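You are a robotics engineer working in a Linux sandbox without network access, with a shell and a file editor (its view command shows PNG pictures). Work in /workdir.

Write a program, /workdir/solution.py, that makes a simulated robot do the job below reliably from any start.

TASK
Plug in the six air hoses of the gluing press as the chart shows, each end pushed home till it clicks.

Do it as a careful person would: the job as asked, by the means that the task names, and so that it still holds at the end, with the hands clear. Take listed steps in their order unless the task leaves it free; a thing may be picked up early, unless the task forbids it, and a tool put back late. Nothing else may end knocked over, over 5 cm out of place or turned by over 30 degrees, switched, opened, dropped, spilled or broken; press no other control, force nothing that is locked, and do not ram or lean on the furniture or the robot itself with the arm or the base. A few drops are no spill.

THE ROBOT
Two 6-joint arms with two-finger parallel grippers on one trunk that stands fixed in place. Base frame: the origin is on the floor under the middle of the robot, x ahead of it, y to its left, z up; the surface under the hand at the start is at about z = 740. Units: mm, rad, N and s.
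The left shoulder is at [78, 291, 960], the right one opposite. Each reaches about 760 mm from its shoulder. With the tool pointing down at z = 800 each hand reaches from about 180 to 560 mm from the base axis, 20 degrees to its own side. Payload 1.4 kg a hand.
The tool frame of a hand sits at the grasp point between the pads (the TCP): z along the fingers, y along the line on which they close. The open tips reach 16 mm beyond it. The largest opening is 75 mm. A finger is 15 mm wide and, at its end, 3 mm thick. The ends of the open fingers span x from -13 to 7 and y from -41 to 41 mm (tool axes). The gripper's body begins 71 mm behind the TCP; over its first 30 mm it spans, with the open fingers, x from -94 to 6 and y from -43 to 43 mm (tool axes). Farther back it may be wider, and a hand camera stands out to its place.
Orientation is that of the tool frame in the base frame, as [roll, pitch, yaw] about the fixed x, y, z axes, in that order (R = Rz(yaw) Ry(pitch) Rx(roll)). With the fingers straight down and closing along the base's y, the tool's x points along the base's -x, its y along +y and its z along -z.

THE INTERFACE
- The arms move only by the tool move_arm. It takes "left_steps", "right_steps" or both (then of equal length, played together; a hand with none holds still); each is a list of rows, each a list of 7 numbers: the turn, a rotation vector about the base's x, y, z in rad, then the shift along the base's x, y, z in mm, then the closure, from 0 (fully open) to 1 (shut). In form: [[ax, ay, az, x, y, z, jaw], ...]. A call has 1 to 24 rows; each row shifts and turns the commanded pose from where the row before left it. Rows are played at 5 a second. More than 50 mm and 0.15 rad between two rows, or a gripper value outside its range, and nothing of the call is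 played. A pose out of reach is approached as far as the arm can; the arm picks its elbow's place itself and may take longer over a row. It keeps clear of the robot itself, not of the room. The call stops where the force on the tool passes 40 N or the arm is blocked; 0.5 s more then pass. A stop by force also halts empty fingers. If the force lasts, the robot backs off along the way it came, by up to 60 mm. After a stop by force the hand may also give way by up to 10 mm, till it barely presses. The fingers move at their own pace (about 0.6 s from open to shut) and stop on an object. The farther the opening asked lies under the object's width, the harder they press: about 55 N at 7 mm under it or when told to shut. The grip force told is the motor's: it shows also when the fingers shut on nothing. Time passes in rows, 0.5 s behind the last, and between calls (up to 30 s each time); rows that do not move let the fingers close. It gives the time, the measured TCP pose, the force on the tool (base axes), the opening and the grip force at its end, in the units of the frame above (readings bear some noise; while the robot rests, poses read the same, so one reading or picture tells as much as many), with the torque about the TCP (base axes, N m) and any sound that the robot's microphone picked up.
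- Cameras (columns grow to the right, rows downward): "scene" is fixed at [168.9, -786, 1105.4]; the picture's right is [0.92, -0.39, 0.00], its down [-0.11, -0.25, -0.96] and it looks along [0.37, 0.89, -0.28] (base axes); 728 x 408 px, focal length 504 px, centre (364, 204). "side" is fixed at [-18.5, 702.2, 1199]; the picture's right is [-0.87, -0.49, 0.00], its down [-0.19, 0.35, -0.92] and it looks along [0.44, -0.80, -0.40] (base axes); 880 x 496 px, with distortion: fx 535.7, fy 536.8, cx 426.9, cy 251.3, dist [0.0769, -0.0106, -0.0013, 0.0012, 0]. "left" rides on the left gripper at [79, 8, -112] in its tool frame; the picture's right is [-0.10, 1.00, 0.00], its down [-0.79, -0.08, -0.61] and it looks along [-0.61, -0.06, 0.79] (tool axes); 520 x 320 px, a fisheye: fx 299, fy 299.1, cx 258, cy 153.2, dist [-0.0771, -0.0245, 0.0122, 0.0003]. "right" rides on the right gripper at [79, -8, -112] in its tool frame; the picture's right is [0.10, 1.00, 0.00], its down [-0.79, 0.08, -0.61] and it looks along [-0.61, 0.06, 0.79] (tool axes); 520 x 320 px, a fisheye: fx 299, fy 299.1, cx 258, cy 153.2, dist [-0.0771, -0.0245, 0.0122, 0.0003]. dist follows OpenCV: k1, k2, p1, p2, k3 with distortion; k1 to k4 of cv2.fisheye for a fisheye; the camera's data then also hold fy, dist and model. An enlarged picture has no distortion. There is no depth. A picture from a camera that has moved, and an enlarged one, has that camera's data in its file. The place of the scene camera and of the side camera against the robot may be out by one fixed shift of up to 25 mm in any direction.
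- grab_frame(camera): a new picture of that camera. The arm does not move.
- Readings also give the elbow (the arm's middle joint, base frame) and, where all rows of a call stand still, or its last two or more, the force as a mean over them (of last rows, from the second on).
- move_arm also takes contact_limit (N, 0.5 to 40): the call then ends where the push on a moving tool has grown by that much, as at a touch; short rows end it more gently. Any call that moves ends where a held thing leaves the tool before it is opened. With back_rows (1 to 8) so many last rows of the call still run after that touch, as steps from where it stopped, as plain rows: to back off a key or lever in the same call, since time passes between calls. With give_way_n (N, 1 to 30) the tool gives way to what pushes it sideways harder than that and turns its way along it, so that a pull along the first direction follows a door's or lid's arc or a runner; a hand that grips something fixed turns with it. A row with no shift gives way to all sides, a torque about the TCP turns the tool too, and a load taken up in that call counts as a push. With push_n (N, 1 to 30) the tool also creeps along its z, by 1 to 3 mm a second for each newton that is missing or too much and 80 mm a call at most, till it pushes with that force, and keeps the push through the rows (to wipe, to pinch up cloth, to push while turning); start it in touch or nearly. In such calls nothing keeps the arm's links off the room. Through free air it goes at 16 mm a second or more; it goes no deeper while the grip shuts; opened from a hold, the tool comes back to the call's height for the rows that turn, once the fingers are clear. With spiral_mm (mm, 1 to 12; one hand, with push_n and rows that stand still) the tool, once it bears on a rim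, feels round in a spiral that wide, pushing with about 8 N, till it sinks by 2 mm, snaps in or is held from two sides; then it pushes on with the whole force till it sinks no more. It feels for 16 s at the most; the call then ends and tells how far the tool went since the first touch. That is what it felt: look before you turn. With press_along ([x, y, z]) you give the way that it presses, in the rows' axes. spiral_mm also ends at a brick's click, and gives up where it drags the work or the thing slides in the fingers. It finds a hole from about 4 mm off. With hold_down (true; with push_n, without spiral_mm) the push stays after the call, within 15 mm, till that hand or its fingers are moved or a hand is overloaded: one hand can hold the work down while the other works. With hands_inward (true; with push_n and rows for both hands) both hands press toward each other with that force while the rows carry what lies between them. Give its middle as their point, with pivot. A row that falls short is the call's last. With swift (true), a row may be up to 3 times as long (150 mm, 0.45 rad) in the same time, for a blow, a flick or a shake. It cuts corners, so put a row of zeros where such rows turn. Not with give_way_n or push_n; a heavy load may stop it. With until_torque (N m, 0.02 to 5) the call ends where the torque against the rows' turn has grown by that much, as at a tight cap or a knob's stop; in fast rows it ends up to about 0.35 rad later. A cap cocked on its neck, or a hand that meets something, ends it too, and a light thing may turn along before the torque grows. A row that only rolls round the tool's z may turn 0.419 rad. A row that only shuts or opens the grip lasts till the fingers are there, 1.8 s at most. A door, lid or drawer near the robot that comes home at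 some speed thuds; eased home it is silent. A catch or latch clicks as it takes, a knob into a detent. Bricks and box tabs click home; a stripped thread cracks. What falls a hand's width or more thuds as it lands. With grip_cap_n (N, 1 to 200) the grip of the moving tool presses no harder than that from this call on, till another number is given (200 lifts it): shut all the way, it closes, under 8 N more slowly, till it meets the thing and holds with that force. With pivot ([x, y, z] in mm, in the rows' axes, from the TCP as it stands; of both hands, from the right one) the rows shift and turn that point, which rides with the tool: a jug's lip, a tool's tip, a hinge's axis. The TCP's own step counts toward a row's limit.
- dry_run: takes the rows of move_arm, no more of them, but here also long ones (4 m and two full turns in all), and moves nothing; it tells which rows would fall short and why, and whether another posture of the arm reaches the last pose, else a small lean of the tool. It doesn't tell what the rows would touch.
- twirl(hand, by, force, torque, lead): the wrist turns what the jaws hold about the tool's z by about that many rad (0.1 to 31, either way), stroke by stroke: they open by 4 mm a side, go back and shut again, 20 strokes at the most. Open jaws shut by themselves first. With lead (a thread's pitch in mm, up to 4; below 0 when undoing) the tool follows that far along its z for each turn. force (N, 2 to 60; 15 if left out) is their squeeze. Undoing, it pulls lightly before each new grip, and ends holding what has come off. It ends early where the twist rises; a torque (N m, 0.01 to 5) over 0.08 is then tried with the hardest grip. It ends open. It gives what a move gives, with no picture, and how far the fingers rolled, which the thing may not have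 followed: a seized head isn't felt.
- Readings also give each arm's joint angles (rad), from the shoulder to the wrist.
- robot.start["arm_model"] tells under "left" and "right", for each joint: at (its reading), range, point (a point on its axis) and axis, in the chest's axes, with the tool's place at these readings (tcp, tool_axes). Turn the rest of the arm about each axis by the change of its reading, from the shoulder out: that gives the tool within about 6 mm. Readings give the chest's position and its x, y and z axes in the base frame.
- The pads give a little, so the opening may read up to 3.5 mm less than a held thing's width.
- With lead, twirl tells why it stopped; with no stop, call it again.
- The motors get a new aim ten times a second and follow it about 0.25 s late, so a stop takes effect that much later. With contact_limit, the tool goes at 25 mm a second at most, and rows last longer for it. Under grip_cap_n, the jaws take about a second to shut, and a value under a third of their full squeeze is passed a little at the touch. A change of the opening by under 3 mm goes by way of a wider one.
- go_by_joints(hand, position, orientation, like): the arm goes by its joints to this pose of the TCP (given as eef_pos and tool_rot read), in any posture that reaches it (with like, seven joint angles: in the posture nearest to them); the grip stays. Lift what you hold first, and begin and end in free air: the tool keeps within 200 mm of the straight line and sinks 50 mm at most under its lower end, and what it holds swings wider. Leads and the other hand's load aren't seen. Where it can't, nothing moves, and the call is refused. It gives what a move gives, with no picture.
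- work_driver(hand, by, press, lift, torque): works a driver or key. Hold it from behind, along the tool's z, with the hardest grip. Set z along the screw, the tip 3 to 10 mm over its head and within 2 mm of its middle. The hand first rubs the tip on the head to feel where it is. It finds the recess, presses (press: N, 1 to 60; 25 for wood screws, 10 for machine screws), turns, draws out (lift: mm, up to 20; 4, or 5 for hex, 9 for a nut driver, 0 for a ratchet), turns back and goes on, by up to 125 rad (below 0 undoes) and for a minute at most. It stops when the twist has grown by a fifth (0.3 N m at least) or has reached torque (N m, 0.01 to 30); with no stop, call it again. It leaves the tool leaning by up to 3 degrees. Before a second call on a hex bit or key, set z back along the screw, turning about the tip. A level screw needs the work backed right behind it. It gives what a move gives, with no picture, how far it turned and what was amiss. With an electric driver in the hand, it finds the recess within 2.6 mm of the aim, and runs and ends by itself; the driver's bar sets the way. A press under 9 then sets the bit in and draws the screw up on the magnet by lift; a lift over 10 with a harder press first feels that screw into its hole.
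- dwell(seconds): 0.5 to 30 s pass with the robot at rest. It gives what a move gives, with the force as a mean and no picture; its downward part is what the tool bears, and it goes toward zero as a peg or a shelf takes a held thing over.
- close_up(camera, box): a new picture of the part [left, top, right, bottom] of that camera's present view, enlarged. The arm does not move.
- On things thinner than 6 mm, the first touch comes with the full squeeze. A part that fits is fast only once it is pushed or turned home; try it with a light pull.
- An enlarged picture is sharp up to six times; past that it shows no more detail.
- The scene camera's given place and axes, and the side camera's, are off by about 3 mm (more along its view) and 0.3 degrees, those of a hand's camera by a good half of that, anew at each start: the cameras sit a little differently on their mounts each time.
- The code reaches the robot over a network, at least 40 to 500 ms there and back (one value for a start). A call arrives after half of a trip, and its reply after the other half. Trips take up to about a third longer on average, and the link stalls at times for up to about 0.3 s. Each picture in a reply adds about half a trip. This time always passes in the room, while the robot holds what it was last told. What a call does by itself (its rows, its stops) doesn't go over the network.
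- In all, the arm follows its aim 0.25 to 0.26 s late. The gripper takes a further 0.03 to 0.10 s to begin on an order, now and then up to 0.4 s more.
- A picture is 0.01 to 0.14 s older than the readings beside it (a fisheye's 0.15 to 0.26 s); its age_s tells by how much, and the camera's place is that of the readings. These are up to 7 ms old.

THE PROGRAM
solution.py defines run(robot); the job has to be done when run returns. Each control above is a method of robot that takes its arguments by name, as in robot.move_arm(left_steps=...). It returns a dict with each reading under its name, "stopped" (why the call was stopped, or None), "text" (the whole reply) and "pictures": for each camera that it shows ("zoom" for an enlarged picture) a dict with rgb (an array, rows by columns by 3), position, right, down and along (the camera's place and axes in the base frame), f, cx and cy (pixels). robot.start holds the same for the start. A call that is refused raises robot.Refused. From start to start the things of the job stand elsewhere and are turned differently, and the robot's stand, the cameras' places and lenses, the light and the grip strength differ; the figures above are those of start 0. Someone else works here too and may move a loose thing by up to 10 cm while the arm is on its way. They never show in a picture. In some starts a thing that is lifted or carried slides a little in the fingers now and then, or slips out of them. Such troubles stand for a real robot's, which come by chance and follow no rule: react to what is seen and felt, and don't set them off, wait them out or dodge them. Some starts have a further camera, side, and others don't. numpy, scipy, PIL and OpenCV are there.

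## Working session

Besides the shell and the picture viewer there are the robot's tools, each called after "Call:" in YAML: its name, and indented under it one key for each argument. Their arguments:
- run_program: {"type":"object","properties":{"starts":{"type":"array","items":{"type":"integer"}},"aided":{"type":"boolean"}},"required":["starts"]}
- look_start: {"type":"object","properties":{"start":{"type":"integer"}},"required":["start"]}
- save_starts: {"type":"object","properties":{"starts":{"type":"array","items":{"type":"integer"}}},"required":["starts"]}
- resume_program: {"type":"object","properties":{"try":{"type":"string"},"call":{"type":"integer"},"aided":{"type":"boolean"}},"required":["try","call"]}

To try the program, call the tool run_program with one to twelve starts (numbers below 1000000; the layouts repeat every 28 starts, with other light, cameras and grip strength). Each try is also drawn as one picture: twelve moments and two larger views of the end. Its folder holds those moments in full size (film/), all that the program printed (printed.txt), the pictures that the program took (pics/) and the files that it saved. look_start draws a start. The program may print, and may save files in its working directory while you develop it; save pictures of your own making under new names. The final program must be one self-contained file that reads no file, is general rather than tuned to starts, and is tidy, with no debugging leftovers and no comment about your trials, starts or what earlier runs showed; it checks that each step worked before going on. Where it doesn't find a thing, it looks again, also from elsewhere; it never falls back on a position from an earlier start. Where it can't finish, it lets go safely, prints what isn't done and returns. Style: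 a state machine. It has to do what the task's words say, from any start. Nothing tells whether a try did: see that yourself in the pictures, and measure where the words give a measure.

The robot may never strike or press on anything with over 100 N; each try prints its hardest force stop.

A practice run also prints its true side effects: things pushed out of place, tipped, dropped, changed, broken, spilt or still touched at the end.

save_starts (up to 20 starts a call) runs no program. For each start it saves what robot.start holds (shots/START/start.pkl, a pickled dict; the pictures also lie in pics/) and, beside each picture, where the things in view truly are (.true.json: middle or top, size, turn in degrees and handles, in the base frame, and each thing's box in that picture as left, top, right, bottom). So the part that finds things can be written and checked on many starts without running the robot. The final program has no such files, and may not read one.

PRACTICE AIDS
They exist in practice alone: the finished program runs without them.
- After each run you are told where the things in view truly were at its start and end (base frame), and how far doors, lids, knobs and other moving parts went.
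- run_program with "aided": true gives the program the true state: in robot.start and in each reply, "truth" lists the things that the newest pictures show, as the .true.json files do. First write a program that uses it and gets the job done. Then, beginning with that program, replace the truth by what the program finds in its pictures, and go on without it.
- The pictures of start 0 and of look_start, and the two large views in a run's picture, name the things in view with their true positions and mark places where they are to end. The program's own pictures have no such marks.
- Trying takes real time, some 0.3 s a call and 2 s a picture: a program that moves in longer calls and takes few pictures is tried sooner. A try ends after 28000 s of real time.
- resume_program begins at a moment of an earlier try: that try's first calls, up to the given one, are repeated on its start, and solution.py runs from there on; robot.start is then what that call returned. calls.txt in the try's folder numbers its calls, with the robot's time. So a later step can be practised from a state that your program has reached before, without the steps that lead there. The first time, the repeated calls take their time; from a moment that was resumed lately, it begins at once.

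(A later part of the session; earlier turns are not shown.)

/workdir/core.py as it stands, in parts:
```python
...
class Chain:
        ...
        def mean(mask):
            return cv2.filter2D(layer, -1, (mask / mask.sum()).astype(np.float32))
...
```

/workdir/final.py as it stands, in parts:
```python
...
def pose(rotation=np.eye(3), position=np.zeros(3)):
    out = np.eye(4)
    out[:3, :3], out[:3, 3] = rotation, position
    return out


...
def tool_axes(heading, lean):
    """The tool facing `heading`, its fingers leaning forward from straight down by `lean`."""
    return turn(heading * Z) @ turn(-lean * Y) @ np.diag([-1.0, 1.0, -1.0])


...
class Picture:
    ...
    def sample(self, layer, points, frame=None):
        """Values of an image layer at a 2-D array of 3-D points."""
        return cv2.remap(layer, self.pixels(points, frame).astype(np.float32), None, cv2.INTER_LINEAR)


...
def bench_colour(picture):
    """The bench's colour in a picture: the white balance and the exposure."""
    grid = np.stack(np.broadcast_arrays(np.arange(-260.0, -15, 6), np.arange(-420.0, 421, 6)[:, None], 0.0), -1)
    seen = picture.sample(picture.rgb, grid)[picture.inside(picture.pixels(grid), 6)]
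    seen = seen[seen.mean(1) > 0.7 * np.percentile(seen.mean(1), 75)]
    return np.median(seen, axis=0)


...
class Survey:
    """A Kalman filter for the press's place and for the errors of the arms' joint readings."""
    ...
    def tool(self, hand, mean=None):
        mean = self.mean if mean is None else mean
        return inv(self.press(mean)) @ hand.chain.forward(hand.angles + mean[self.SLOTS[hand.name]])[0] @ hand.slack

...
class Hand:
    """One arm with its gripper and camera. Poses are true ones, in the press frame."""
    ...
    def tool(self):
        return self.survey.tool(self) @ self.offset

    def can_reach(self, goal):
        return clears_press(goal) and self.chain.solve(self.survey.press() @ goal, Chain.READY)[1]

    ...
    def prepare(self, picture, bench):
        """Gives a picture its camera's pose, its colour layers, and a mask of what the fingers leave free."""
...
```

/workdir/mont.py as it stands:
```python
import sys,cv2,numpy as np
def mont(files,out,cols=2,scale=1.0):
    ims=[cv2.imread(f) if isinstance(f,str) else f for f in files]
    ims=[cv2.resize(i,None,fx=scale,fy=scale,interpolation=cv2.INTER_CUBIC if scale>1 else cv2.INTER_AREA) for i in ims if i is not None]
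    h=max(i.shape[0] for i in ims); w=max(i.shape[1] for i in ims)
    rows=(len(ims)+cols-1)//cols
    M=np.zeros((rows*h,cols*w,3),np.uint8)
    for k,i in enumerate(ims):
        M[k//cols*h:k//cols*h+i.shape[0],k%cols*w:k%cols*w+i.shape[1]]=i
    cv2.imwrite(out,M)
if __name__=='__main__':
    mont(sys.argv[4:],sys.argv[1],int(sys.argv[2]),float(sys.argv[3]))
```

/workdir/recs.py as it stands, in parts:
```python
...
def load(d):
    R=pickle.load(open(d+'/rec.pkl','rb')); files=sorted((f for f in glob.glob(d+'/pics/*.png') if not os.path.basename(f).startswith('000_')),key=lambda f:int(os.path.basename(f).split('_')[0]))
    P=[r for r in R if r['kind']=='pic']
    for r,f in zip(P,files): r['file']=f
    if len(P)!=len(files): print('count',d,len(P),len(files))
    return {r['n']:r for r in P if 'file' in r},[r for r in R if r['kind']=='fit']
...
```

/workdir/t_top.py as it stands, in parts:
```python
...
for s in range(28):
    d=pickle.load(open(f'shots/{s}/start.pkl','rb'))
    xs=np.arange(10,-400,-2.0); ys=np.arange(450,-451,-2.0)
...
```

```bash
cd /workdir && cat src/d_job.py; cat src/z_dev.py
```

```text
# The chart, in the order of work: short hoses first, then those that change sides.
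CHART = {"valve 1": "blue", "regulator out": "blue", "valve 6": "black", "vacuum in": "black",
         "valve 3": "green", "right clamp open": "white", "left clamp shut": "red", "valve 2": "red",
         "right clamp shut": "yellow", "valve 5": "yellow", "valve 4": "white", "left clamp open": "green"}
LEAN = np.radians(40)
GRIP_X, HOME_X = -24.0, -1.5
CARRY_Z, TRAVEL_Z = 85.0, 100.0
ATTEMPTS = 8


def grip_on(plug, lean=LEAN, flip=0.0):
    """The tool's pose with its fingertips round a plug's sleeve, as deep as the plug's underside."""
    axes = tool_axes(heading_of(plug) + flip, lean)
    tip = apply(plug, (-18.3 if lean > 0.5 and not flip else -16.5) * X) - RADIUS * Z
    return pose(axes, tip - axes @ ([6, 0, 16] if lean else [0, 0, 16]))


def at_port(port, x, rise=0.0):
    return pose(position=[x, PORTS[port], PORT_Z + rise])


def raised(frame, by):
    return pose(frame[:3, :3], frame[:3, 3] + by * Z)


def vantage(x, y):
    """The tool's pose that shows a place on the bench between the open fingers."""
    return pose(tool_axes(0, 0.1), [np.clip(x - 110, -280, -170), y, 185])


class Job:
    """The state machine: each state is a method that returns the next one."""

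    def __init__(self, robot):
        survey = Survey()
        self.hands = [Hand(robot, name, survey) for name in ("left", "right")]
        self.hand = self.hands[0]
        self.open_ports = list(CHART)
        self.attempts = Counter()
        self.loose = {colour: [] for colour in CHART.values()}
        self.port = self.plug = self.grasp = self.spot = self.held = None

    @property
    def colour(self):
        return CHART[self.port]

    def partner(self):
        return next(port for port in CHART if CHART[port] == self.colour and port != self.port)

    def run(self):
        state = self.get_bearings
        while state:
            state = state()

    # ---- helpers

    def park(self, hand):
        hand.travel(pose(tool_axes(0, 0.2), [-250, 400 * hand.side, 220]), 150)

    def use(self, hand):
        if hand is not self.hand:
            self.park(self.hand)
            self.hand = hand
        return hand

    def look_at(self, x, y):
        """A picture of the bench round a place, by the hand in use if that is near enough."""
        hand = self.hand if y * self.hand.side > -70 and self.hand.can_reach(vantage(x, y)) else self.hands[int(y < 0)]
        self.use(hand).set_gap(WIDE)
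        hand.travel(vantage(x, y), TRAVEL_Z)
        return hand.look()

    def holding(self):
        return 12.5 < self.hand.gap < 17.5

    def withdraw(self):
        """Opens the fingers a little and draws them back and up."""
        hand = self.hand
        hand.grip(NARROW)
        back = hand.tool @ pose(position=-25 * Z)
        hand.go(back, raised(back, 35))

    # ---- states

    def get_bearings(self):
        """Each hand looks over its half of the bench, which places the press and the plugs."""
        self.park(self.hands[1])
        for y in (230, 90, -90, -230):
            picture = self.look_at(-110, y)
            for colour, plugs in self.loose.items():
                plugs += [plug for plug in find_plugs(picture, colour) if all(apart(plug, other) > 20 for other in plugs)]
        return self.choose_end

    def choose_end(self):
        left = [port for port in self.open_ports if self.attempts[port] < ATTEMPTS]
        if not left:
            return self.finish
        self.port = left[0]
        self.attempts[self.port] += 1
        return self.find_plug

    def find_plug(self):
        """Finds the loose plugs of the hose, and takes the one on the port's side."""
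        wanted = 1 + (self.partner() in self.open_ports)
        hints = [plug[:2, 3] for plug in self.loose[self.colour]] or [np.array([-110, PORTS[self.port]])]
        centre = np.mean(hints, axis=0)
        places = sorted(((x, y) for x in (-90, -220) for y in (330, 190, 60, -60, -190, -330)),
                        key=lambda place: np.linalg.norm(place - centre))
        found = []
        for count, place in enumerate(([centre] if np.ptp(hints, axis=0).max() < 120 else hints) + places):
            for plug in find_plugs(self.look_at(*place), self.colour):
                if all(apart(plug, other) > 20 for other in found):
                    found.append(plug)
            if len(found) >= wanted or (found and count >= 4):
                break
        self.loose[self.colour] = found = found[:wanted]
        if not found:
            self.attempts[self.port] += ATTEMPTS // 2
            return self.choose_end
        side = np.sign(PORTS[self.port] - PORTS[self.partner()])
        self.plug = max(found, key=lambda plug: side * plug[1, 3])
        return self.plan

    def plan(self):
        """Chooses the hand and the grasp: straight to the port, or else by way of a free spot on the bench."""
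        self.spot, self.grasp = None, (LEAN, 0.0)
        pushers = sorted((hand for hand in self.hands if PORTS[self.port] * hand.side > -60),
                         key=lambda hand: -hand.side * (PORTS[self.port] + self.plug[1, 3]))
        for hand in pushers:
            if hand.can_reach(grip_on(self.plug)):
                self.use(hand)
                return self.hover
        return self.plan_relay

    def plan_relay(self):
        port_y = PORTS[self.port]
        pusher = self.hands[int(port_y < 0)]
        mover = self.hands[int(self.plug[1, 3] < 0)]
        y = np.clip(self.plug[1, 3], -330, 330) if mover is pusher else 30 * pusher.side
        self.use(mover)
        picture = self.look_at(-130, y)
        for spot in free_spots(picture, self.colour, np.array([-130, y])):
            for grasp in ((lean, flip) for lean in (LEAN, LEAN / 2, 0.0) for flip in (0.0, np.pi)):
                if (pusher.can_reach(grip_on(spot)) and mover.can_reach(grip_on(self.plug, *grasp))
                        and mover.can_reach(grip_on(spot, *grasp))):
                    self.spot, self.grasp = spot, grasp
                    self.use(mover)
                    return self.hover
        return self.choose_end

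    def hover(self):
        """Looks at the plug again from close by, in case it has been moved."""
        hand = self.hand
        hand.set_gap(NARROW)
        hand.travel(raised(grip_on(self.plug, *self.grasp) @ pose(position=-30 * Z), 25), TRAVEL_Z)
        hand.look()
        fit = fit_plug(hand.zoom(apply(self.plug, MIDDLE), 40), self.colour, self.plug, [0, 0, .08, 3, 3, 0])
        if fit.outline < 0.3 or fit.sleeve + fit.brass < 0.6:
            return self.choose_end
        self.plug = fit.frame
        return self.pick_up

    def pick_up(self):
        hand = self.hand
        goal = grip_on(self.plug, *self.grasp)
        hand.go(raised(goal, 8) @ pose(position=-20 * Z), raised(goal, 8))
        hand.settle(raised(goal, 7), [3, 2, 3])
        hand.touch_down()
        hand.grip(SHUT)
        if not self.holding():
            self.withdraw()
            return self.choose_end
        self.held = inv(grip_on(self.plug, *self.grasp)) @ self.plug
        self.held[:3, 3] += inv(hand.tool)[:3, :3] @ self.plug[:3, 0] * ((goal - hand.tool)[:3, 3] @ self.plug[:3, 0])
        self.loose[self.colour] = [plug for plug in self.loose[self.colour] if apart(plug, self.plug) > 20]
        return self.carry if self.spot is None else self.relay

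    def relay(self):
        """Lays the plug down on the chosen spot."""
        hand = self.hand
        hand.travel(raised(self.spot @ inv(self.held), 8), CARRY_Z, pace=25)
        if self.holding():
            hand.touch_down()
        self.loose[self.colour].append(hand.tool @ self.held)
        self.withdraw()
        partner = self.partner()
        if partner in self.open_ports and not self.attempts[partner]:
            self.open_ports.remove(self.port)
            self.open_ports.insert(self.open_ports.index(partner) + 1, self.port)
        return self.choose_end

    def carry(self):
        hand = self.hand
        hand.travel(at_port(self.port, -40, 10) @ inv(self.held), CARRY_Z, pace=25)
        self.misses = 0
        return self.line_up

    def line_up(self):
        """Measures how the plug sits in the fingers and sets its tip before the hole."""
        hand = self.hand
        if self.holding():
            hand.go(at_port(self.port, -22) @ inv(self.held))
        if not self.holding():
            self.loose[self.colour].append(hand.tool @ self.held)
            self.withdraw()
            return self.choose_end
        hand.look()
        expected = hand.tool @ self.held
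        fit = fit_plug(hand.zoom(apply(expected, MIDDLE), 22), self.colour, expected, [0, .05, .02, 0.5, 1.5, 1.5])
        self.held[:3, 3] = apply(inv(hand.tool), fit.frame[:3, 3])
        tip = apply(self.held, STEM * X)
        hand.settle(at_port(self.port, -16, 0.7) @ inv(self.held), [2, 0.7, 0.8], tip)
        return self.push

    def push(self):
        """Pushes along the port's axis, making up for the arm's give, till the plug clicks."""
        hand = self.hand
        start, forward = hand.told, hand.survey.press()[:3, 0]
        commanded, clicked = np.zeros(6), False
        for advance in [8.0] + [4.5] * 11:
            step = step_to(hand.told, start)
            step[3:] += forward * (advance - step[3:] @ forward)
            commanded += step
            went_on = hand.play([step / 2] * 2)
            clicked = "snap" in hand.heard or "click" in hand.heard
            depth, _, height = (hand.tool @ self.held)[:3, 3]
            if clicked or not went_on or (depth < -10 and (height < PORT_Z - 3 or commanded[3:] @ forward > 20)):
                break
        if went_on:
            hand.play([(step_to(start, hand.told) - commanded) / 4] * 4)
        if clicked:
            self.open_ports.remove(self.port)
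            self.withdraw()
            return self.choose_end
        self.misses += 1
        hand.go(pose(position=-15 * X) @ hand.tool)
        if self.misses < 4:
            return self.line_up
        self.spot = lying(-110, PORTS[self.port], 0)
        return self.relay

    def finish(self):
        self.park(self.hand)
        for port in self.open_ports:
            print(f"Not done: the {CHART[port]} hose is not plugged into {port}.")


def free_spots(picture, colour, near):
    """Places to lay a plug down, the clearest and nearest first."""
    taken = top_view(picture, np.max([layer for layer in picture.layers.values()], axis=0), 5.0)
    taken += 0.05 * (1 - top_view(picture, np.ones_like(picture.free), 5.0))
    dy, dx = np.mgrid[-30:31, -30:31] * MAP_STEP
    weight = np.exp(-((dx + 12) / 26) ** 4 - (dy / 17) ** 4)
    cost = (1500 * mean_over(taken, weight) + np.hypot(0.6 * (MAP_X - near[0]), MAP_Y[:, None] - near[1]))[::4, ::4]
    cost[:, (MAP_X[::4] > -70) | (MAP_X[::4] < -210)] = np.inf
    for row, column in np.array(np.unravel_index(np.argsort(cost, axis=None)[:120:2], cost.shape)).T:
        yield lying(MAP_X[4 * column], MAP_Y[4 * row], 0.0)


def run(robot):
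    Job(robot).run()


# ---------------- development hooks
import pickle, time, functools
np.set_printoptions(precision=1,suppress=True,linewidth=220)
_LOG=open('log.txt','w'); _REC=[]; _S=dict(n=0,t=0,truth=None,state='',job=None,pic=None)
def note(*a): print(*a,file=_LOG,flush=True)
def deg(s): return np.r_[np.degrees(s[:3]),s[3:]]
def short(f): return '(%.1f %.1f %.1f h%.0f p%.0f)'%(*f[:3,3],np.degrees(heading_of(f)),np.degrees(np.arcsin(np.clip(f[2,0],-1,1))))
def truths(colour):
    out=[]
    for t in _S['truth'] or []:
        if t['name']==colour+' hose plug':
            h=np.radians(t['yaw']+90); out.append('[%.0f %.0f %.0f h%.0f t%.0f]'%(*(np.array(t['centre'])-[536,-10,740]+[8.5*np.cos(h),8.5*np.sin(h),0]),t['yaw']+90,t['tilt']))
    return ' '.join(out)
class Proxy:
    def __init__(s,r): s.r=r; s.start=r.start; s.Refused=r.Refused
    def __getattr__(s,k):
        def call(**kw):
            out=getattr(s.r,k)(**kw); _S['n']+=1; _S['t']=out.get('time_s',_S['t'])
            if out.get('pictures'): _S['truth']=out.get('truth')
            return out
        return call
def wrap(owner,name,after):
    f=getattr(owner,name) if not isinstance(owner,dict) else owner[name]
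    @functools.wraps(f)
    def g(*a,**k):
        r=f(*a,**k); after(r,*a,**k); return r
    if isinstance(owner,dict): owner[name]=g
    else: setattr(owner,name,g)
def _play(r,h,steps,**o):
    note('   %d %.0fs %s %d'%(_S['n'],_S['t'],h.name[0],len(steps)),deg(np.sum(steps,0)) if len(steps) else '','at',h.tool[:3,3],'F',h.force,'gap',h.gap,h.heard,(h.stopped or '')[:90])
wrap(Hand,'play',_play)
def _prep(r,h,p,b):
    p.n=_S['n']; j=_S['job']
    _REC.append(dict(kind='pic',n=p.n,hand=h.name,zoom=p.fisheye is None,frame=p.frame,tool=h.tool,gap=h.gap,bench=b,truth=_S['truth'],state=_S['state'],port=j.port,sighted=getattr(p,'sighted',None),mount=h.mount,press=h.survey.press()))
    if p.fisheye is not None: note('  look',p.n,h.name,'sighted',p.sighted,'offset',deg(step_to(np.eye(4),h.offset)))
wrap(Hand,'prepare',_prep)
def _fit(r,p,c,f,s,*a,**k):
    _REC.append(dict(kind='fit',n=p.n,colour=c,prior=f,spread=s,fit=tuple(r),state=_S['state']))
    if p.fisheye is None: note('  fit',p.n,c,short(f),'->',short(r.frame),(np.array(r[1:])*100).round().astype(int),truths(c))
wrap(globals(),'fit_plug',_fit)
wrap(globals(),'find_plugs',lambda r,p,c:(r or _S['state']!='get_bearings') and note('  found',p.n,c,*map(short,r),truths(c)))
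def _run(self):
    _S['job']=self; state=self.get_bearings
    try:
        while state:
            _S['state']=state.__name__; note('%s %s %s try %d t=%.0f n=%d'%(state.__name__.upper(),self.port,CHART.get(self.port),self.attempts[self.port],_S['t'],_S['n']),short(self.spot) if state.__name__=='relay' else '')
            state=state()
            if _S['t']>LIMIT: note('TIME'); break
    finally:
        pickle.dump(_REC,open('rec.pkl','wb')); note('END open',self.open_ports,dict(self.attempts))
Job.run=_run
LIMIT=1300
def run(robot):
    Job(Proxy(robot)).run()
```

```bash
cd /workdir; cat mock.py; cat recs.py; cat v_find.py; cat seq.py; ls runs; nproc; free -g
```

```text
"Kinematic stand-in for the robot, to smoke-test the state machine."
import sys,os,pickle,numpy as np,copy
seed=int(sys.argv[1]) if len(sys.argv)>1 else 0; wild=float(sys.argv[2]) if len(sys.argv)>2 else 0
os.makedirs('/workdir/tmp/mock',exist_ok=True); os.chdir('/workdir/tmp/mock')
G={}; src=open('/workdir/final.py').read(); exec(compile(src,'/workdir/final.py','exec'),G); globals().update({k:v for k,v in G.items() if not k.startswith('__')})
rng=np.random.default_rng(seed)
W=Survey().press()
PL=[dict(c=c,f=lying(rng.uniform(-170,-40),y+d,rng.uniform(-.6,.6)+(rng.uniform(-3,3) if rng.random()<wild else 0)),port=None) for c,y in dict(yellow=300,blue=190,green=60,black=-50,red=-190,white=-290).items() for d in(-26,26)]
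class R:
    class Refused(Exception): pass
    def __init__(s):
        s.start=pickle.load(open('/workdir/shots/0/start.pkl','rb')); s.st=dict(s.start); s.t=0; s.held={}
        s.h={n:Hand(s,n,Survey()) for n in('left','right')}
    def move_arm(s,contact_limit=None,**kw):
        (k,rows),=kw.items(); n=k[:-6]; h=s.h[n]; f=h.told; assert 1<=len(rows)<=24; st=s.st=dict(s.st,stopped=None,pictures={}); st.pop('heard',None)
        for r in rows:
            assert np.linalg.norm(r[:3])<=.15 and np.linalg.norm(r[3:6])<=50 and 0<=r[6]<=1,r
            f=nudge(f,np.array(r[:6])); q,ok=h.chain.solve(f@inv(h.slack),h.angles); h.angles=q
            if not ok: print('unreachable',n,f[:3,3].round())
            T=h.tool
            if contact_limit and apply(T,FINGER)[:,2].min()<0: st['stopped']='touch'; break
            if n in s.held:
                p,rel=s.held[n]; p['f']=T@rel
                if p['f'][0,3]>-2 and not p['port']: p['port']=min(PORTS,key=lambda k:abs(PORTS[k]-p['f'][1,3])); st['heard']='snap'
        gap=75*(1-r[6]); T=h.tool
        if gap<10 and n not in s.held:
            for p in PL:
                if np.linalg.norm(apply(p['f'],MIDDLE)-apply(T,[0,0,8]))<12 and rng.random()>wild/3: s.held[n]=(p,inv(T)@p['f'])
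        if n in s.held and (gap>15 or rng.random()<wild/20):
            p,_=s.held.pop(n); p['f']=at_port(p['port'],-1.5) if p['port'] else lying(min(p['f'][0,3],-25),p['f'][1,3],heading_of(p['f']))
        a=np.zeros(7); a[Chain.USED]=h.angles; s.t+=.2*len(rows)+.9
        st.update({n+'_eef_pos':f[:3,3],n+'_tool_rot':Rotation.from_matrix(f[:3,:3]).as_euler('xyz'),n+'_joint angles':a,n+'_finger_gap':14.6 if n in s.held else gap,'time_s':s.t}); h.take(st)
        return st
    def grab_frame(s,camera): return dict(s.st,pictures={camera:s.start['pictures'][camera]})
    def close_up(s,camera,box):
        assert 0<=box[0]<box[2]<=520 and 0<=box[1]<box[3]<=320,box
        return dict(s.st,pictures={'zoom':dict(s.start['pictures'][camera],model=None)})
G['sight_press']=lambda *a:None
G['bench_colour']=lambda p:np.array([120.,120,120])
G['find_plugs']=lambda p,c,*a,**k:[q['f'] for q in PL if q['c']==c and not q['port'] and p.inside(p.pixels(q['f'][:3,3]),40)]
def _fit(p,c,f,*a,**k):
    q=min((q for q in PL if q['c']==c),key=lambda q:apart(q['f'],f)); ok=apart(q['f'],f)<12
    return Fit(q['f'] if ok else f,*(np.array([1.5,.7,.6,.5,.05])*ok))
G['fit_plug']=_fit
exec(open('/workdir/src/z_dev.py').read(),G)
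r=R(); G['run'](r); print('t',round(r.t),[(p['c'],p['port']) for p in PL if CHART.get(p['port'])!=p['c']])
import pickle,glob,json,re,os,cv2,numpy as np,importlib,sys
from final import *
from mont import mont
np.set_printoptions(precision=1,suppress=True,linewidth=200)
def load(d):
    R=pickle.load(open(d+'/rec.pkl','rb')); files=sorted((f for f in glob.glob(d+'/pics/*.png') if not os.path.basename(f).startswith('000_')),key=lambda f:int(os.path.basename(f).split('_')[0]))
    P=[r for r in R if r['kind']=='pic']
    for r,f in zip(P,files): r['file']=f
    if len(P)!=len(files): print('count',d,len(P),len(files))
    return {r['n']:r for r in P if 'file' in r},[r for r in R if r['kind']=='fit']
def picture(r):
    j=json.load(open(r['file'][:-3]+'json')); j['rgb']=cv2.imread(r['file'])[:,:,::-1]
    p=Picture(j); h=Hand.__new__(Hand); h.gap=r['gap']; h.mount=r['mount']; h.offset=np.eye(4)
    h.survey=type('S',(),dict(tool=lambda s,h:r['tool']))(); p.bench=r['bench']
    return h.prepare(p,r['bench'])
def true_plugs(r,colour):
    out=[]
    for t in r['truth'] or []:
        if t['name']==colour+' hose plug':
            f=pose(turn(np.radians(t['yaw']+90)*Z)@turn(np.radians(90-t['tilt'])*Y),np.array(t['centre'])-[536,-10,740]); out.append(f@pose(position=8.5*X))
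    return out
def tile(p,frame,size=200,half=30,text='',gain=1.3,draw=True):
    c=p.pixels(apply(frame,MIDDLE)); sc=p.focal[0]/np.linalg.norm(frame[:3,3]-p.frame[:3,3]); k=size/(2*half*sc)
    M=np.float32([[k,0,size/2-k*c[0]],[0,k,size/2-k*c[1]]])
    src=np.clip(p.rgb[:,:,::-1]*gain,0,255).astype(np.uint8)
    if k<.7: src=cv2.GaussianBlur(src,None,.4/k)
    im=cv2.warpAffine(src,M,(size,size),flags=cv2.INTER_CUBIC)
    if draw:
        for u in (p.pixels(apply(frame,plug_outline(apply(inv(frame),p.frame[:3,3]))[0]))-c)*k+size/2: cv2.circle(im,(int(u[0]*16),int(u[1]*16)),10,(255,0,255),-1,cv2.LINE_AA,4)
    for i,t in enumerate(text.split('\n')): cv2.putText(im,t,(2,11+12*i),0,0.38,(0,255,255))
    return im
def view(r,scale=1,text=''):
    im=cv2.imread(r['file']); im=np.clip(im*min(2,125/np.median(im)),0,255).astype(np.uint8)[::-1,::-1].copy()
    cv2.putText(im,f"{r['n']} {r['state']} {r['port']} {text}",(2,14),0,.5,(0,255,255)); return cv2.resize(im,None,fx=scale,fy=scale,interpolation=cv2.INTER_AREA)
from recs import *
d=sys.argv[1]; P,F=load(d); lo,hi=(int(v) for v in sys.argv[2:4]) if len(sys.argv)>3 else (0,9999)
ims=[view(r,float(os.environ.get('S',.8))) for n,r in P.items() if lo<=n<=hi and not r['zoom'] and r['state'] in os.environ.get('ST','find_plug plan_relay inspect').split()]
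mont(ims[::int(os.environ.get('E',1))][:16],'tmp/a.png',4,1)
import sys,re
for d in sys.argv[1:]:
    print('==',d); line=''
    for l in open(d+'/log.txt'):
        m=re.match(r'([A-Z_]+) (.*) (\w+) try (\d+) t=(\d+) n=(\d+)',l)
        if m:
            st=m[1]
            if st=='CHOOSE_END': 
                if line and (not line.endswith('plan hover pick_up carry line_up push*') or '-v' in sys.argv): print(line)
                line=''; continue
            if not line: line=f'{m[2]} {m[3]} #{m[4]} t{m[5]} n{m[6]}:'
            line+=' '+st.lower()
        elif 'snap' in l and l.startswith('   '): line+='*'
        elif 'stopped' in l and 'changed by as much' not in l: line+='!'
        elif l.startswith(('END','TIME')): print(line,'\n',l.strip()[:110])
003_start20
004_start0
005_start0
005_start17
005_start23
006_start23
007_start8
008_start23
009_start23
010_start23
011_start28
011_start31
011_start38
011_start45
012_start28
012_start31
012_start38
012_start45
2
               total        used        free      shared  buff/cache   available
Mem:               3           0           3           0           0           3
Swap:              0           0           0
```

View /workdir/runs/012_start28/film.png

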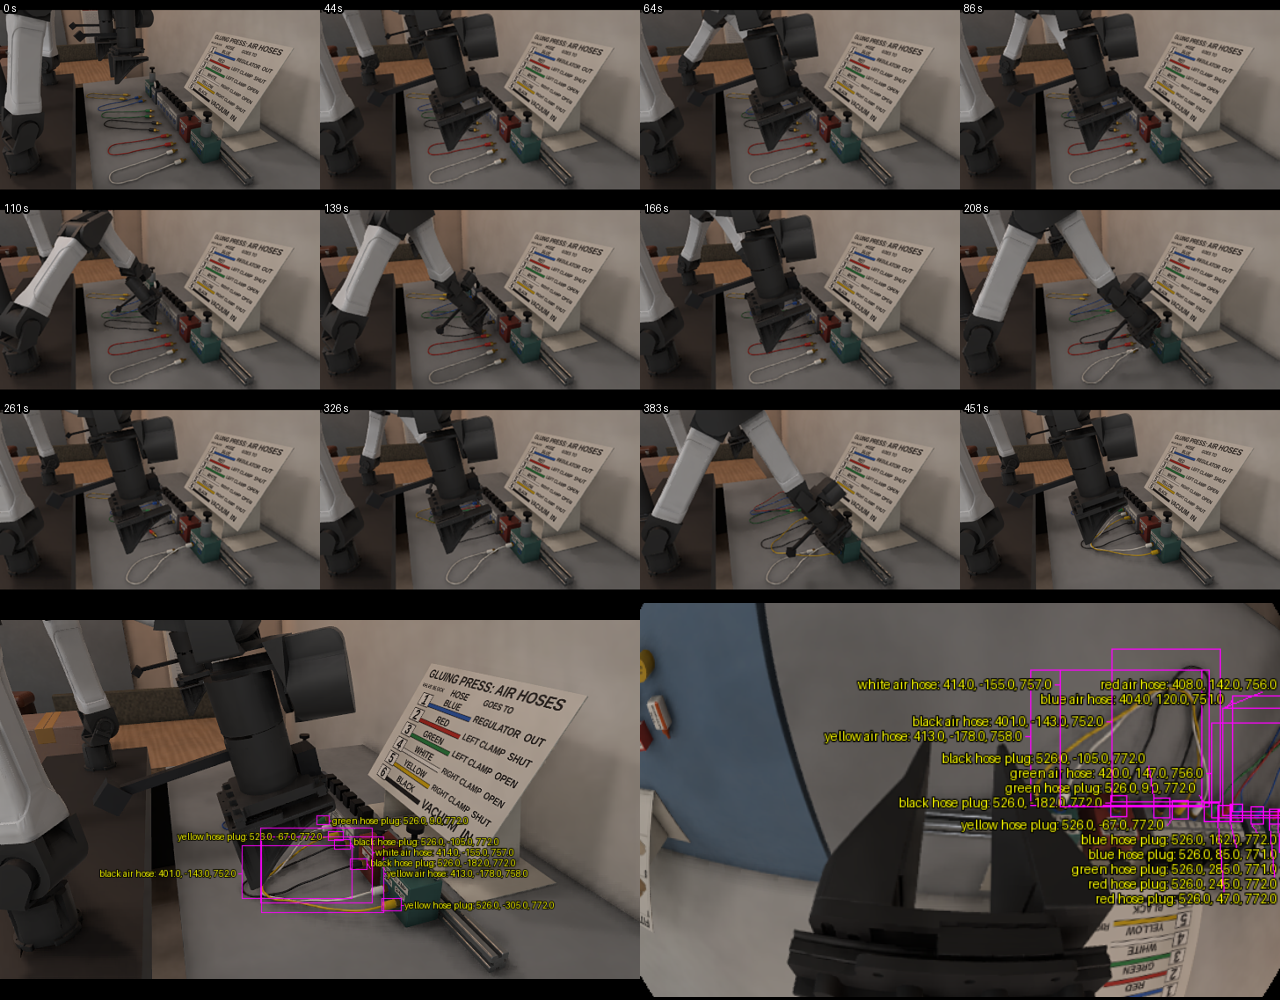

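```bash
cd /workdir && python3 seq.py runs/012_start38 -v 2>/dev/null | head -40; S=0.9 ST="get_bearings find_plug plan_relay" python3 v_find.py runs/012_start38 0 330; ls runs/012_start38 runs/012_start38/film
```

```text
== runs/012_start38
None None #0 t0 n0: get_bearings
valve 1 blue #1 t36 n10: find_plug plan hover pick_up carry line_up push line_up push line_up push line_up push relay
regulator out blue #1 t142 n98: find_plug plan hover pick_up carry line_up push*
valve 1 blue #2 t173 n122: find_plug plan hover pick_up carry line_up push*
valve 6 black #1 t207 n149: find_plug plan hover pick_up carry line_up push*
vacuum in black #1 t241 n174: find_plug plan hover pick_up carry line_up push*
valve 3 green #1 t270 n197: find_plug plan hover pick_up carry line_up push*
right clamp open white #1 t305 n222: find_plug plan hover pick_up carry line_up push*
left clamp shut red #1 t341 n249: find_plug plan hover pick_up carry line_up push line_up push*
valve 2 red #1 t394 n292: find_plug plan hover pick_up carry line_up push*
right clamp shut yellow #1 t433 n320: find_plug plan plan_relay hover pick_up relay
valve 5 yellow #1 t464 n336: find_plug plan hover pick_up carry line_up push*
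right clamp shut yellow #2 t504 n364: find_plug plan hover pick_up carry! line_up
right clamp shut yellow #3 t528 n377: find_plug plan hover pick_up carry line_up push*
valve 4 white #1 t567 n407: find_plug plan hover pick_up carry line_up push*
left clamp open green #1 t601 n433: find_plug plan hover pick_up carry! line_up! push line_up!!! push line_up! push line_up push relay
left clamp open green #2 t671 n487: find_plug plan hover pick_up carry line_up push*
left clamp open green #2 t705 n515: finish 
 END open [] {'valve 1': 2, 'regulator out': 1, 'valve 6': 1, 'vacuum in': 1, 'valve 3': 1, 'right clamp open':
== -v
runs/012_start38:
calls.txt
film
film.png
log.txt
pics
printed.txt
rec.pkl
solution.py

runs/012_start38/film:
00_0s.png
01_45s.png
02_79s.png
03_101s.png
04_126s.png
05_176s.png
06_218s.png
07_303s.png
08_377s.png
09_474s.png
10_650s.png
11_708s.png
```

View /workdir/tmp/a.png

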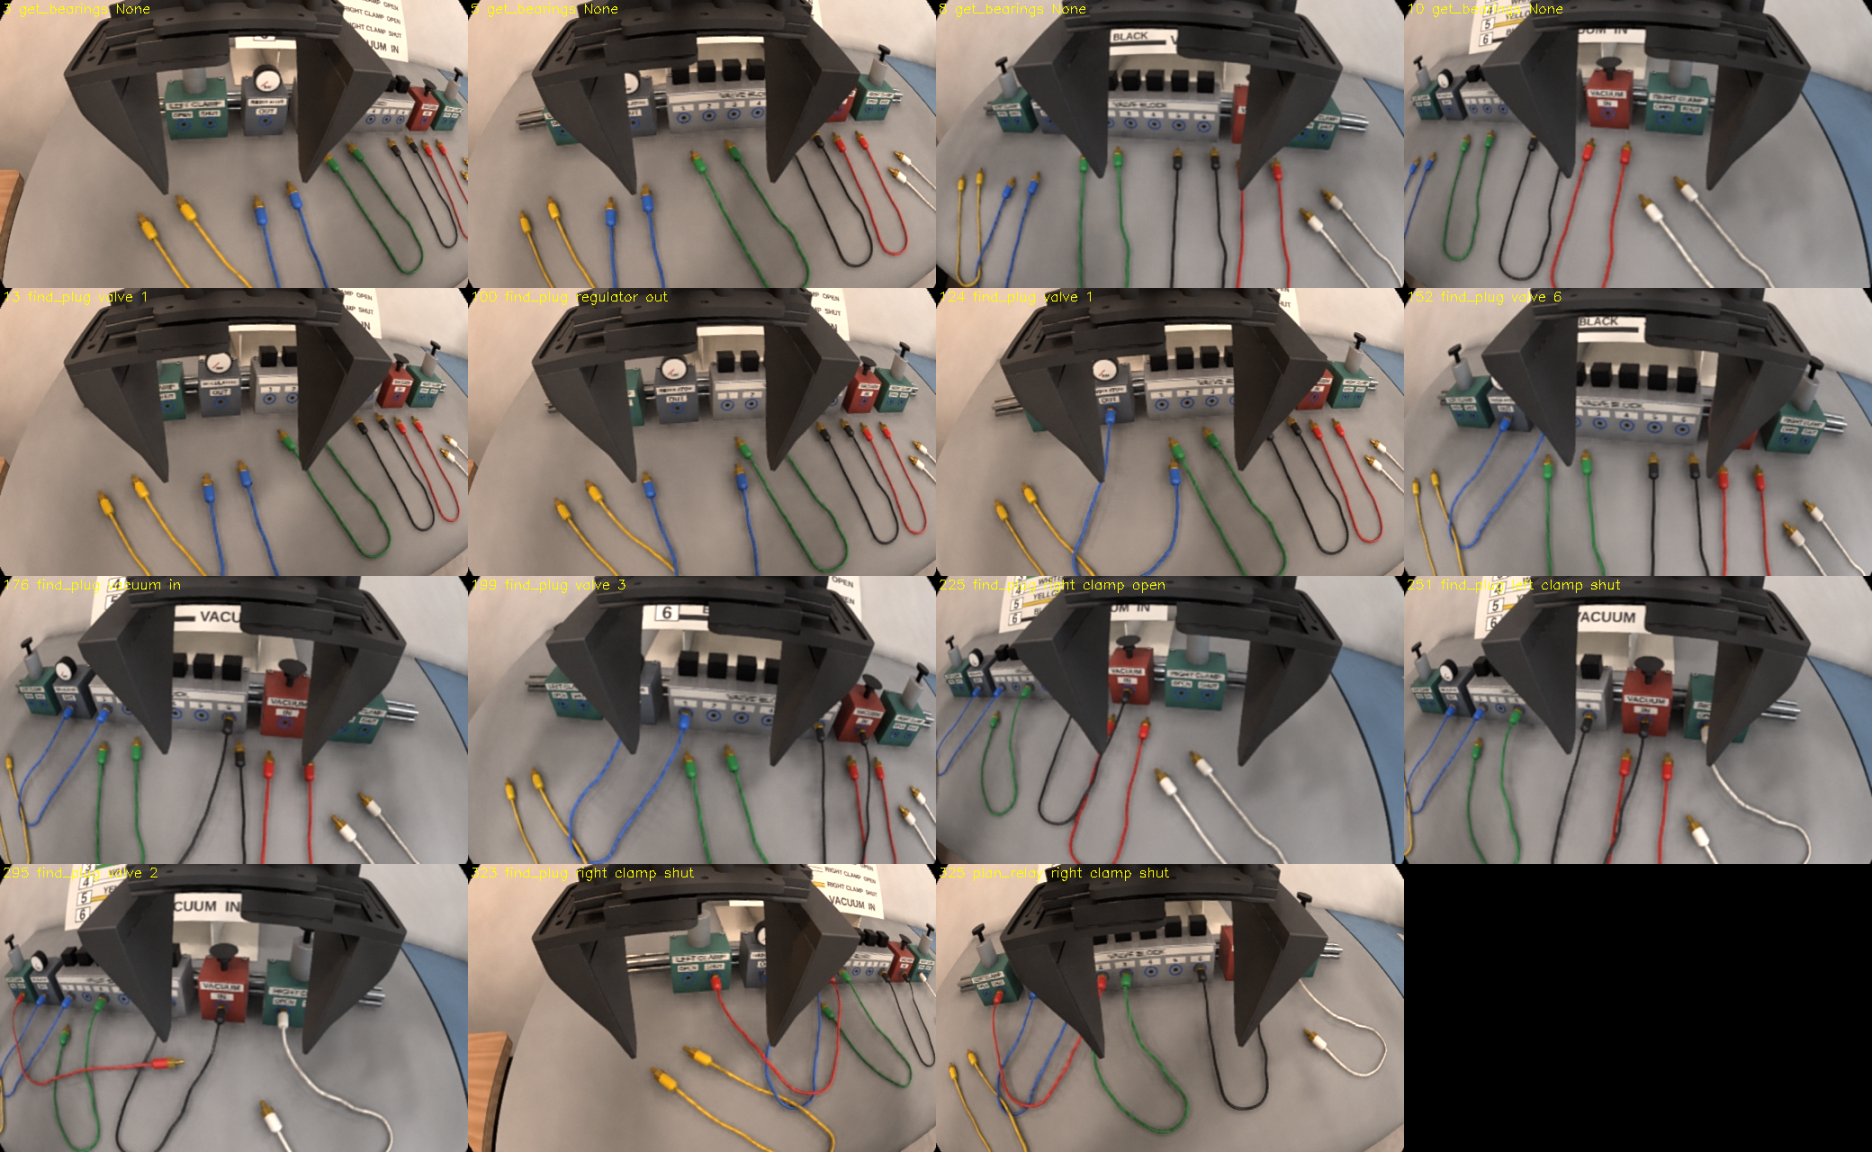

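```bash
cd /workdir && cat mont.py; cat > t_cross.py <<'EOF'
from recs import *
ims=[]
for s in range(28):
    st=pickle.load(open(f'shots/{s}/start.pkl','rb'))
    row=[]
    out=None
    MX,MY=np.arange(-400.0,10,1.0),np.arange(-480.0,481,1.0)
    G=np.stack(np.broadcast_arrays(MX[::-1,None],MY[None,::-1],3.0),-1)
    sv=Survey(); sv.mean[:2]=536,-10
    acc=np.zeros(G.shape[:2]+(3,),np.float32); w=np.zeros(G.shape[:2],np.float32)
    class R: start=st
    for n in('left','right'):
        h=Hand(R,n,sv); p=h.view; p.frame=h.tool@h.mount; b=bench_colour(p); h.prepare(p,b)
        side=(G[...,1]*h.side>0)
        acc[side]=(p.sample(p.rgb,G)/b*130)[side]
    im=np.clip(acc,0,255).astype(np.uint8)[:,:,::-1].copy(); cv2.putText(im,str(s),(5,30),0,1,(0,255,255),2); ims.append(im)
mont(ims[:14],'tmp/a.png',2,1)
mont(ims[14:],'tmp/b.png',2,1)
EOF
python3 t_cross.py
```

```text
import sys,cv2,numpy as np
def mont(files,out,cols=2,scale=1.0):
    ims=[cv2.imread(f) if isinstance(f,str) else f for f in files]
    ims=[cv2.resize(i,None,fx=scale,fy=scale,interpolation=cv2.INTER_CUBIC if scale>1 else cv2.INTER_AREA) for i in ims if i is not None]
    h=max(i.shape[0] for i in ims); w=max(i.shape[1] for i in ims)
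    rows=(len(ims)+cols-1)//cols
    M=np.zeros((rows*h,cols*w,3),np.uint8)
    for k,i in enumerate(ims):
        M[k//cols*h:k//cols*h+i.shape[0],k%cols*w:k%cols*w+i.shape[1]]=i
    cv2.imwrite(out,M)
if __name__=='__main__':
    mont(sys.argv[4:],sys.argv[1],int(sys.argv[2]),float(sys.argv[3]))
```

View /workdir/tmp/a.png

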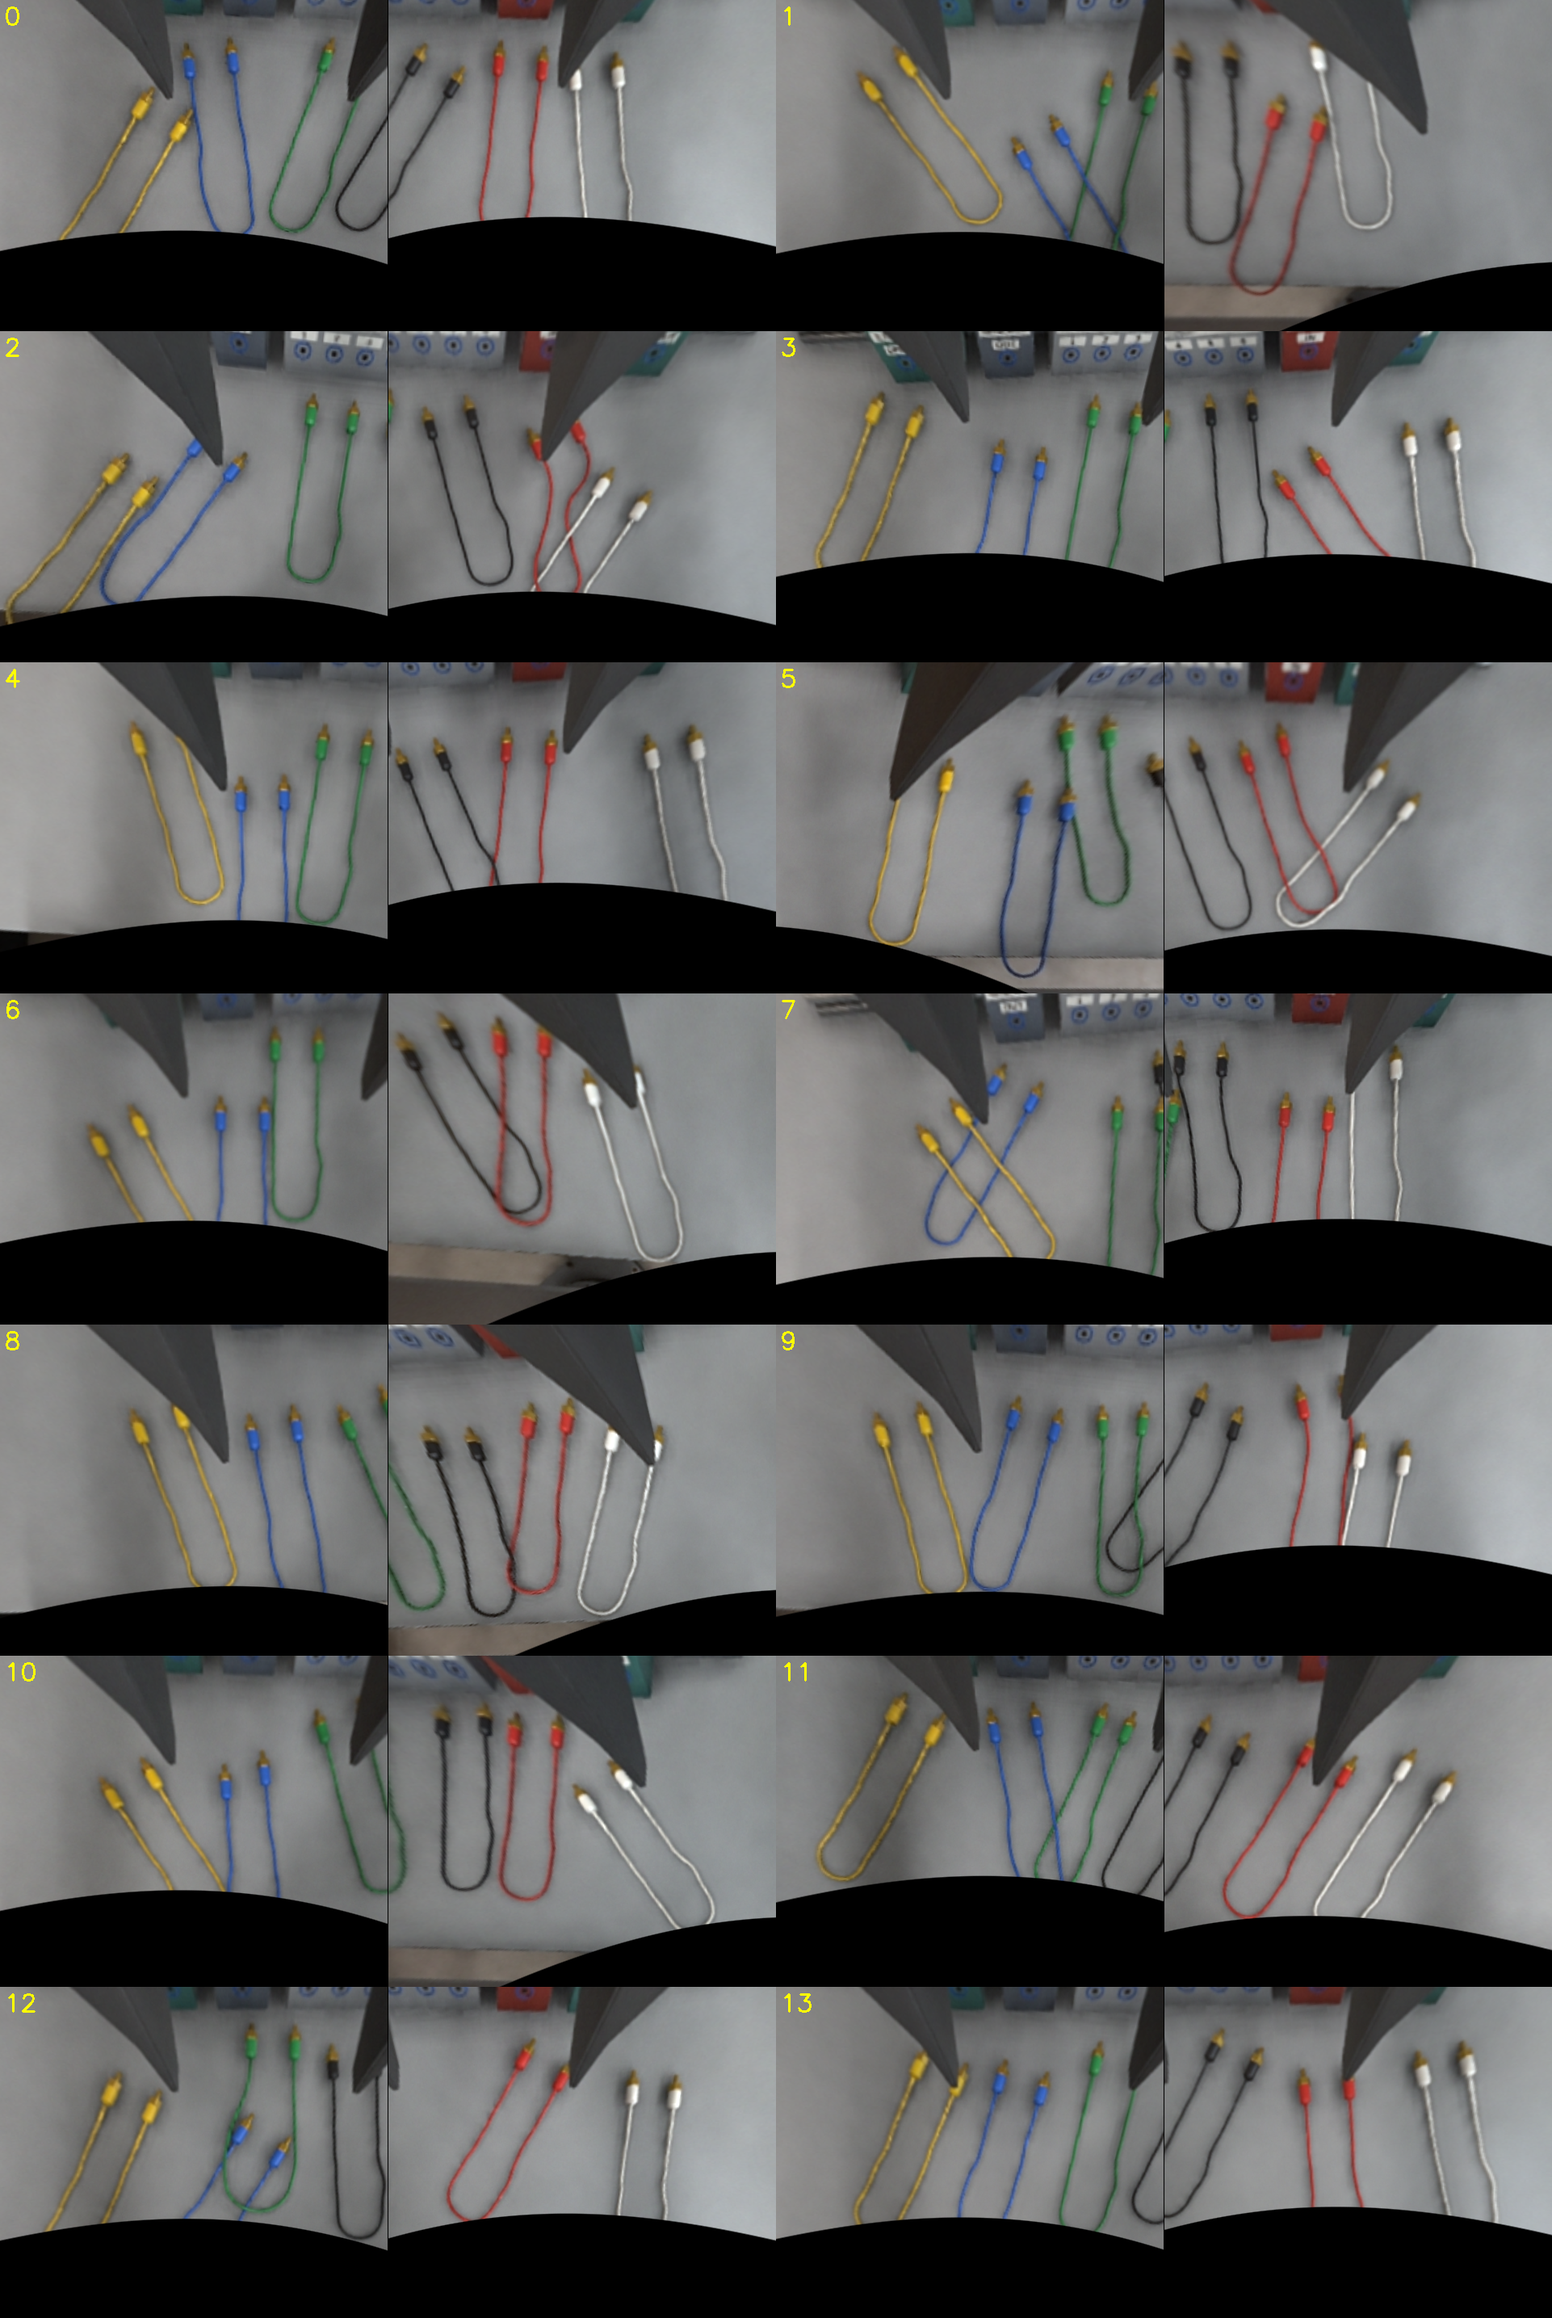

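```bash
cd /workdir
cat > t_hi.py <<'EOF'
from recs import *
st=pickle.load(open('shots/0/start.pkl','rb'))
class R: start=st
sv=Survey(); sv.mean[:2]=536,-10
h=Hand(R,'left',sv)
print(h.chain.limits.T)
for lean in (40,60,80,100):
  for z in (300,400,480):
    s=''
    for x in (-60,-150,-240):
        s+=f'  x{x}: '
        for y in (450,300,150,50,0,-60,-120):
            ok=[hd for hd in (0,-30,-60) if h.can_reach(pose(tool_axes(np.radians(hd),np.radians(lean)),[x,y,z]))]
            s+='%4s'%(ok[0] if ok else '.')
    print(lean,z,s)
EOF
python3 t_hi.py
```

```text
[[-2.6 -1.5  0.  -1.5  0.  -2.1]
 [ 3.   2.1  3.1  1.5  3.1  2.1]]
40 300   x-60:    0   0   0   0   0 -30   .  x-150:    0   0   0   0   0   0 -30  x-240:    0   0   0   0   0   0 -30
40 400   x-60:    0   0   0   .   .   .   .  x-150:    0   0   0   0 -30   .   .  x-240:    0   0   0 -30 -30 -30   .
40 480   x-60:    .   .   .   .   .   .   .  x-150:    .   .   .   .   .   .   .  x-240:    .   .   .   .   .   .   .
60 300   x-60:    0   0   0   0   0   0 -30  x-150:    0   0   0   0   0   0   0  x-240:    0   0   0   0   0   0   0
60 400   x-60:    0   0   0   0   0 -30   .  x-150:    0   0   0   0   0   0 -30  x-240:    0   0   0   0   0   0 -30
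60 480   x-60:    0   0   0 -30   .   .   .  x-150:    0   0   0   0 -30 -30   .  x-240:    0   0   0 -30 -30 -30 -60
80 300   x-60:    0   0   0   0   0   0   0  x-150:    0   0   0   0   0   0   0  x-240:    0   0   0   0   0   0   0
80 400   x-60:    0   0   0   0   0   0   0  x-150:    0   0   0   0   0   0   0  x-240:    0   0   0   0   0   0   0
80 480   x-60:    0   0   0   0   0   0 -30  x-150:    0   0   0   0   0   0 -30  x-240:    0   0   0   0   0   0 -30
100 300   x-60:    0   0   0   0   0   0   0  x-150:    0   0   0   0   0   0   0  x-240:    .   .   . -30 -30 -30 -30
100 400   x-60:    0   0   0   0   0   0   0  x-150:    0   0   0   0   0   0   0  x-240:    0   0   0   0   0 -30   0
100 480   x-60:    0   0   0   0   0   0   0  x-150:    0   0   0   0   0   0   0  x-240:    0   0   0   0   0   0   0
```

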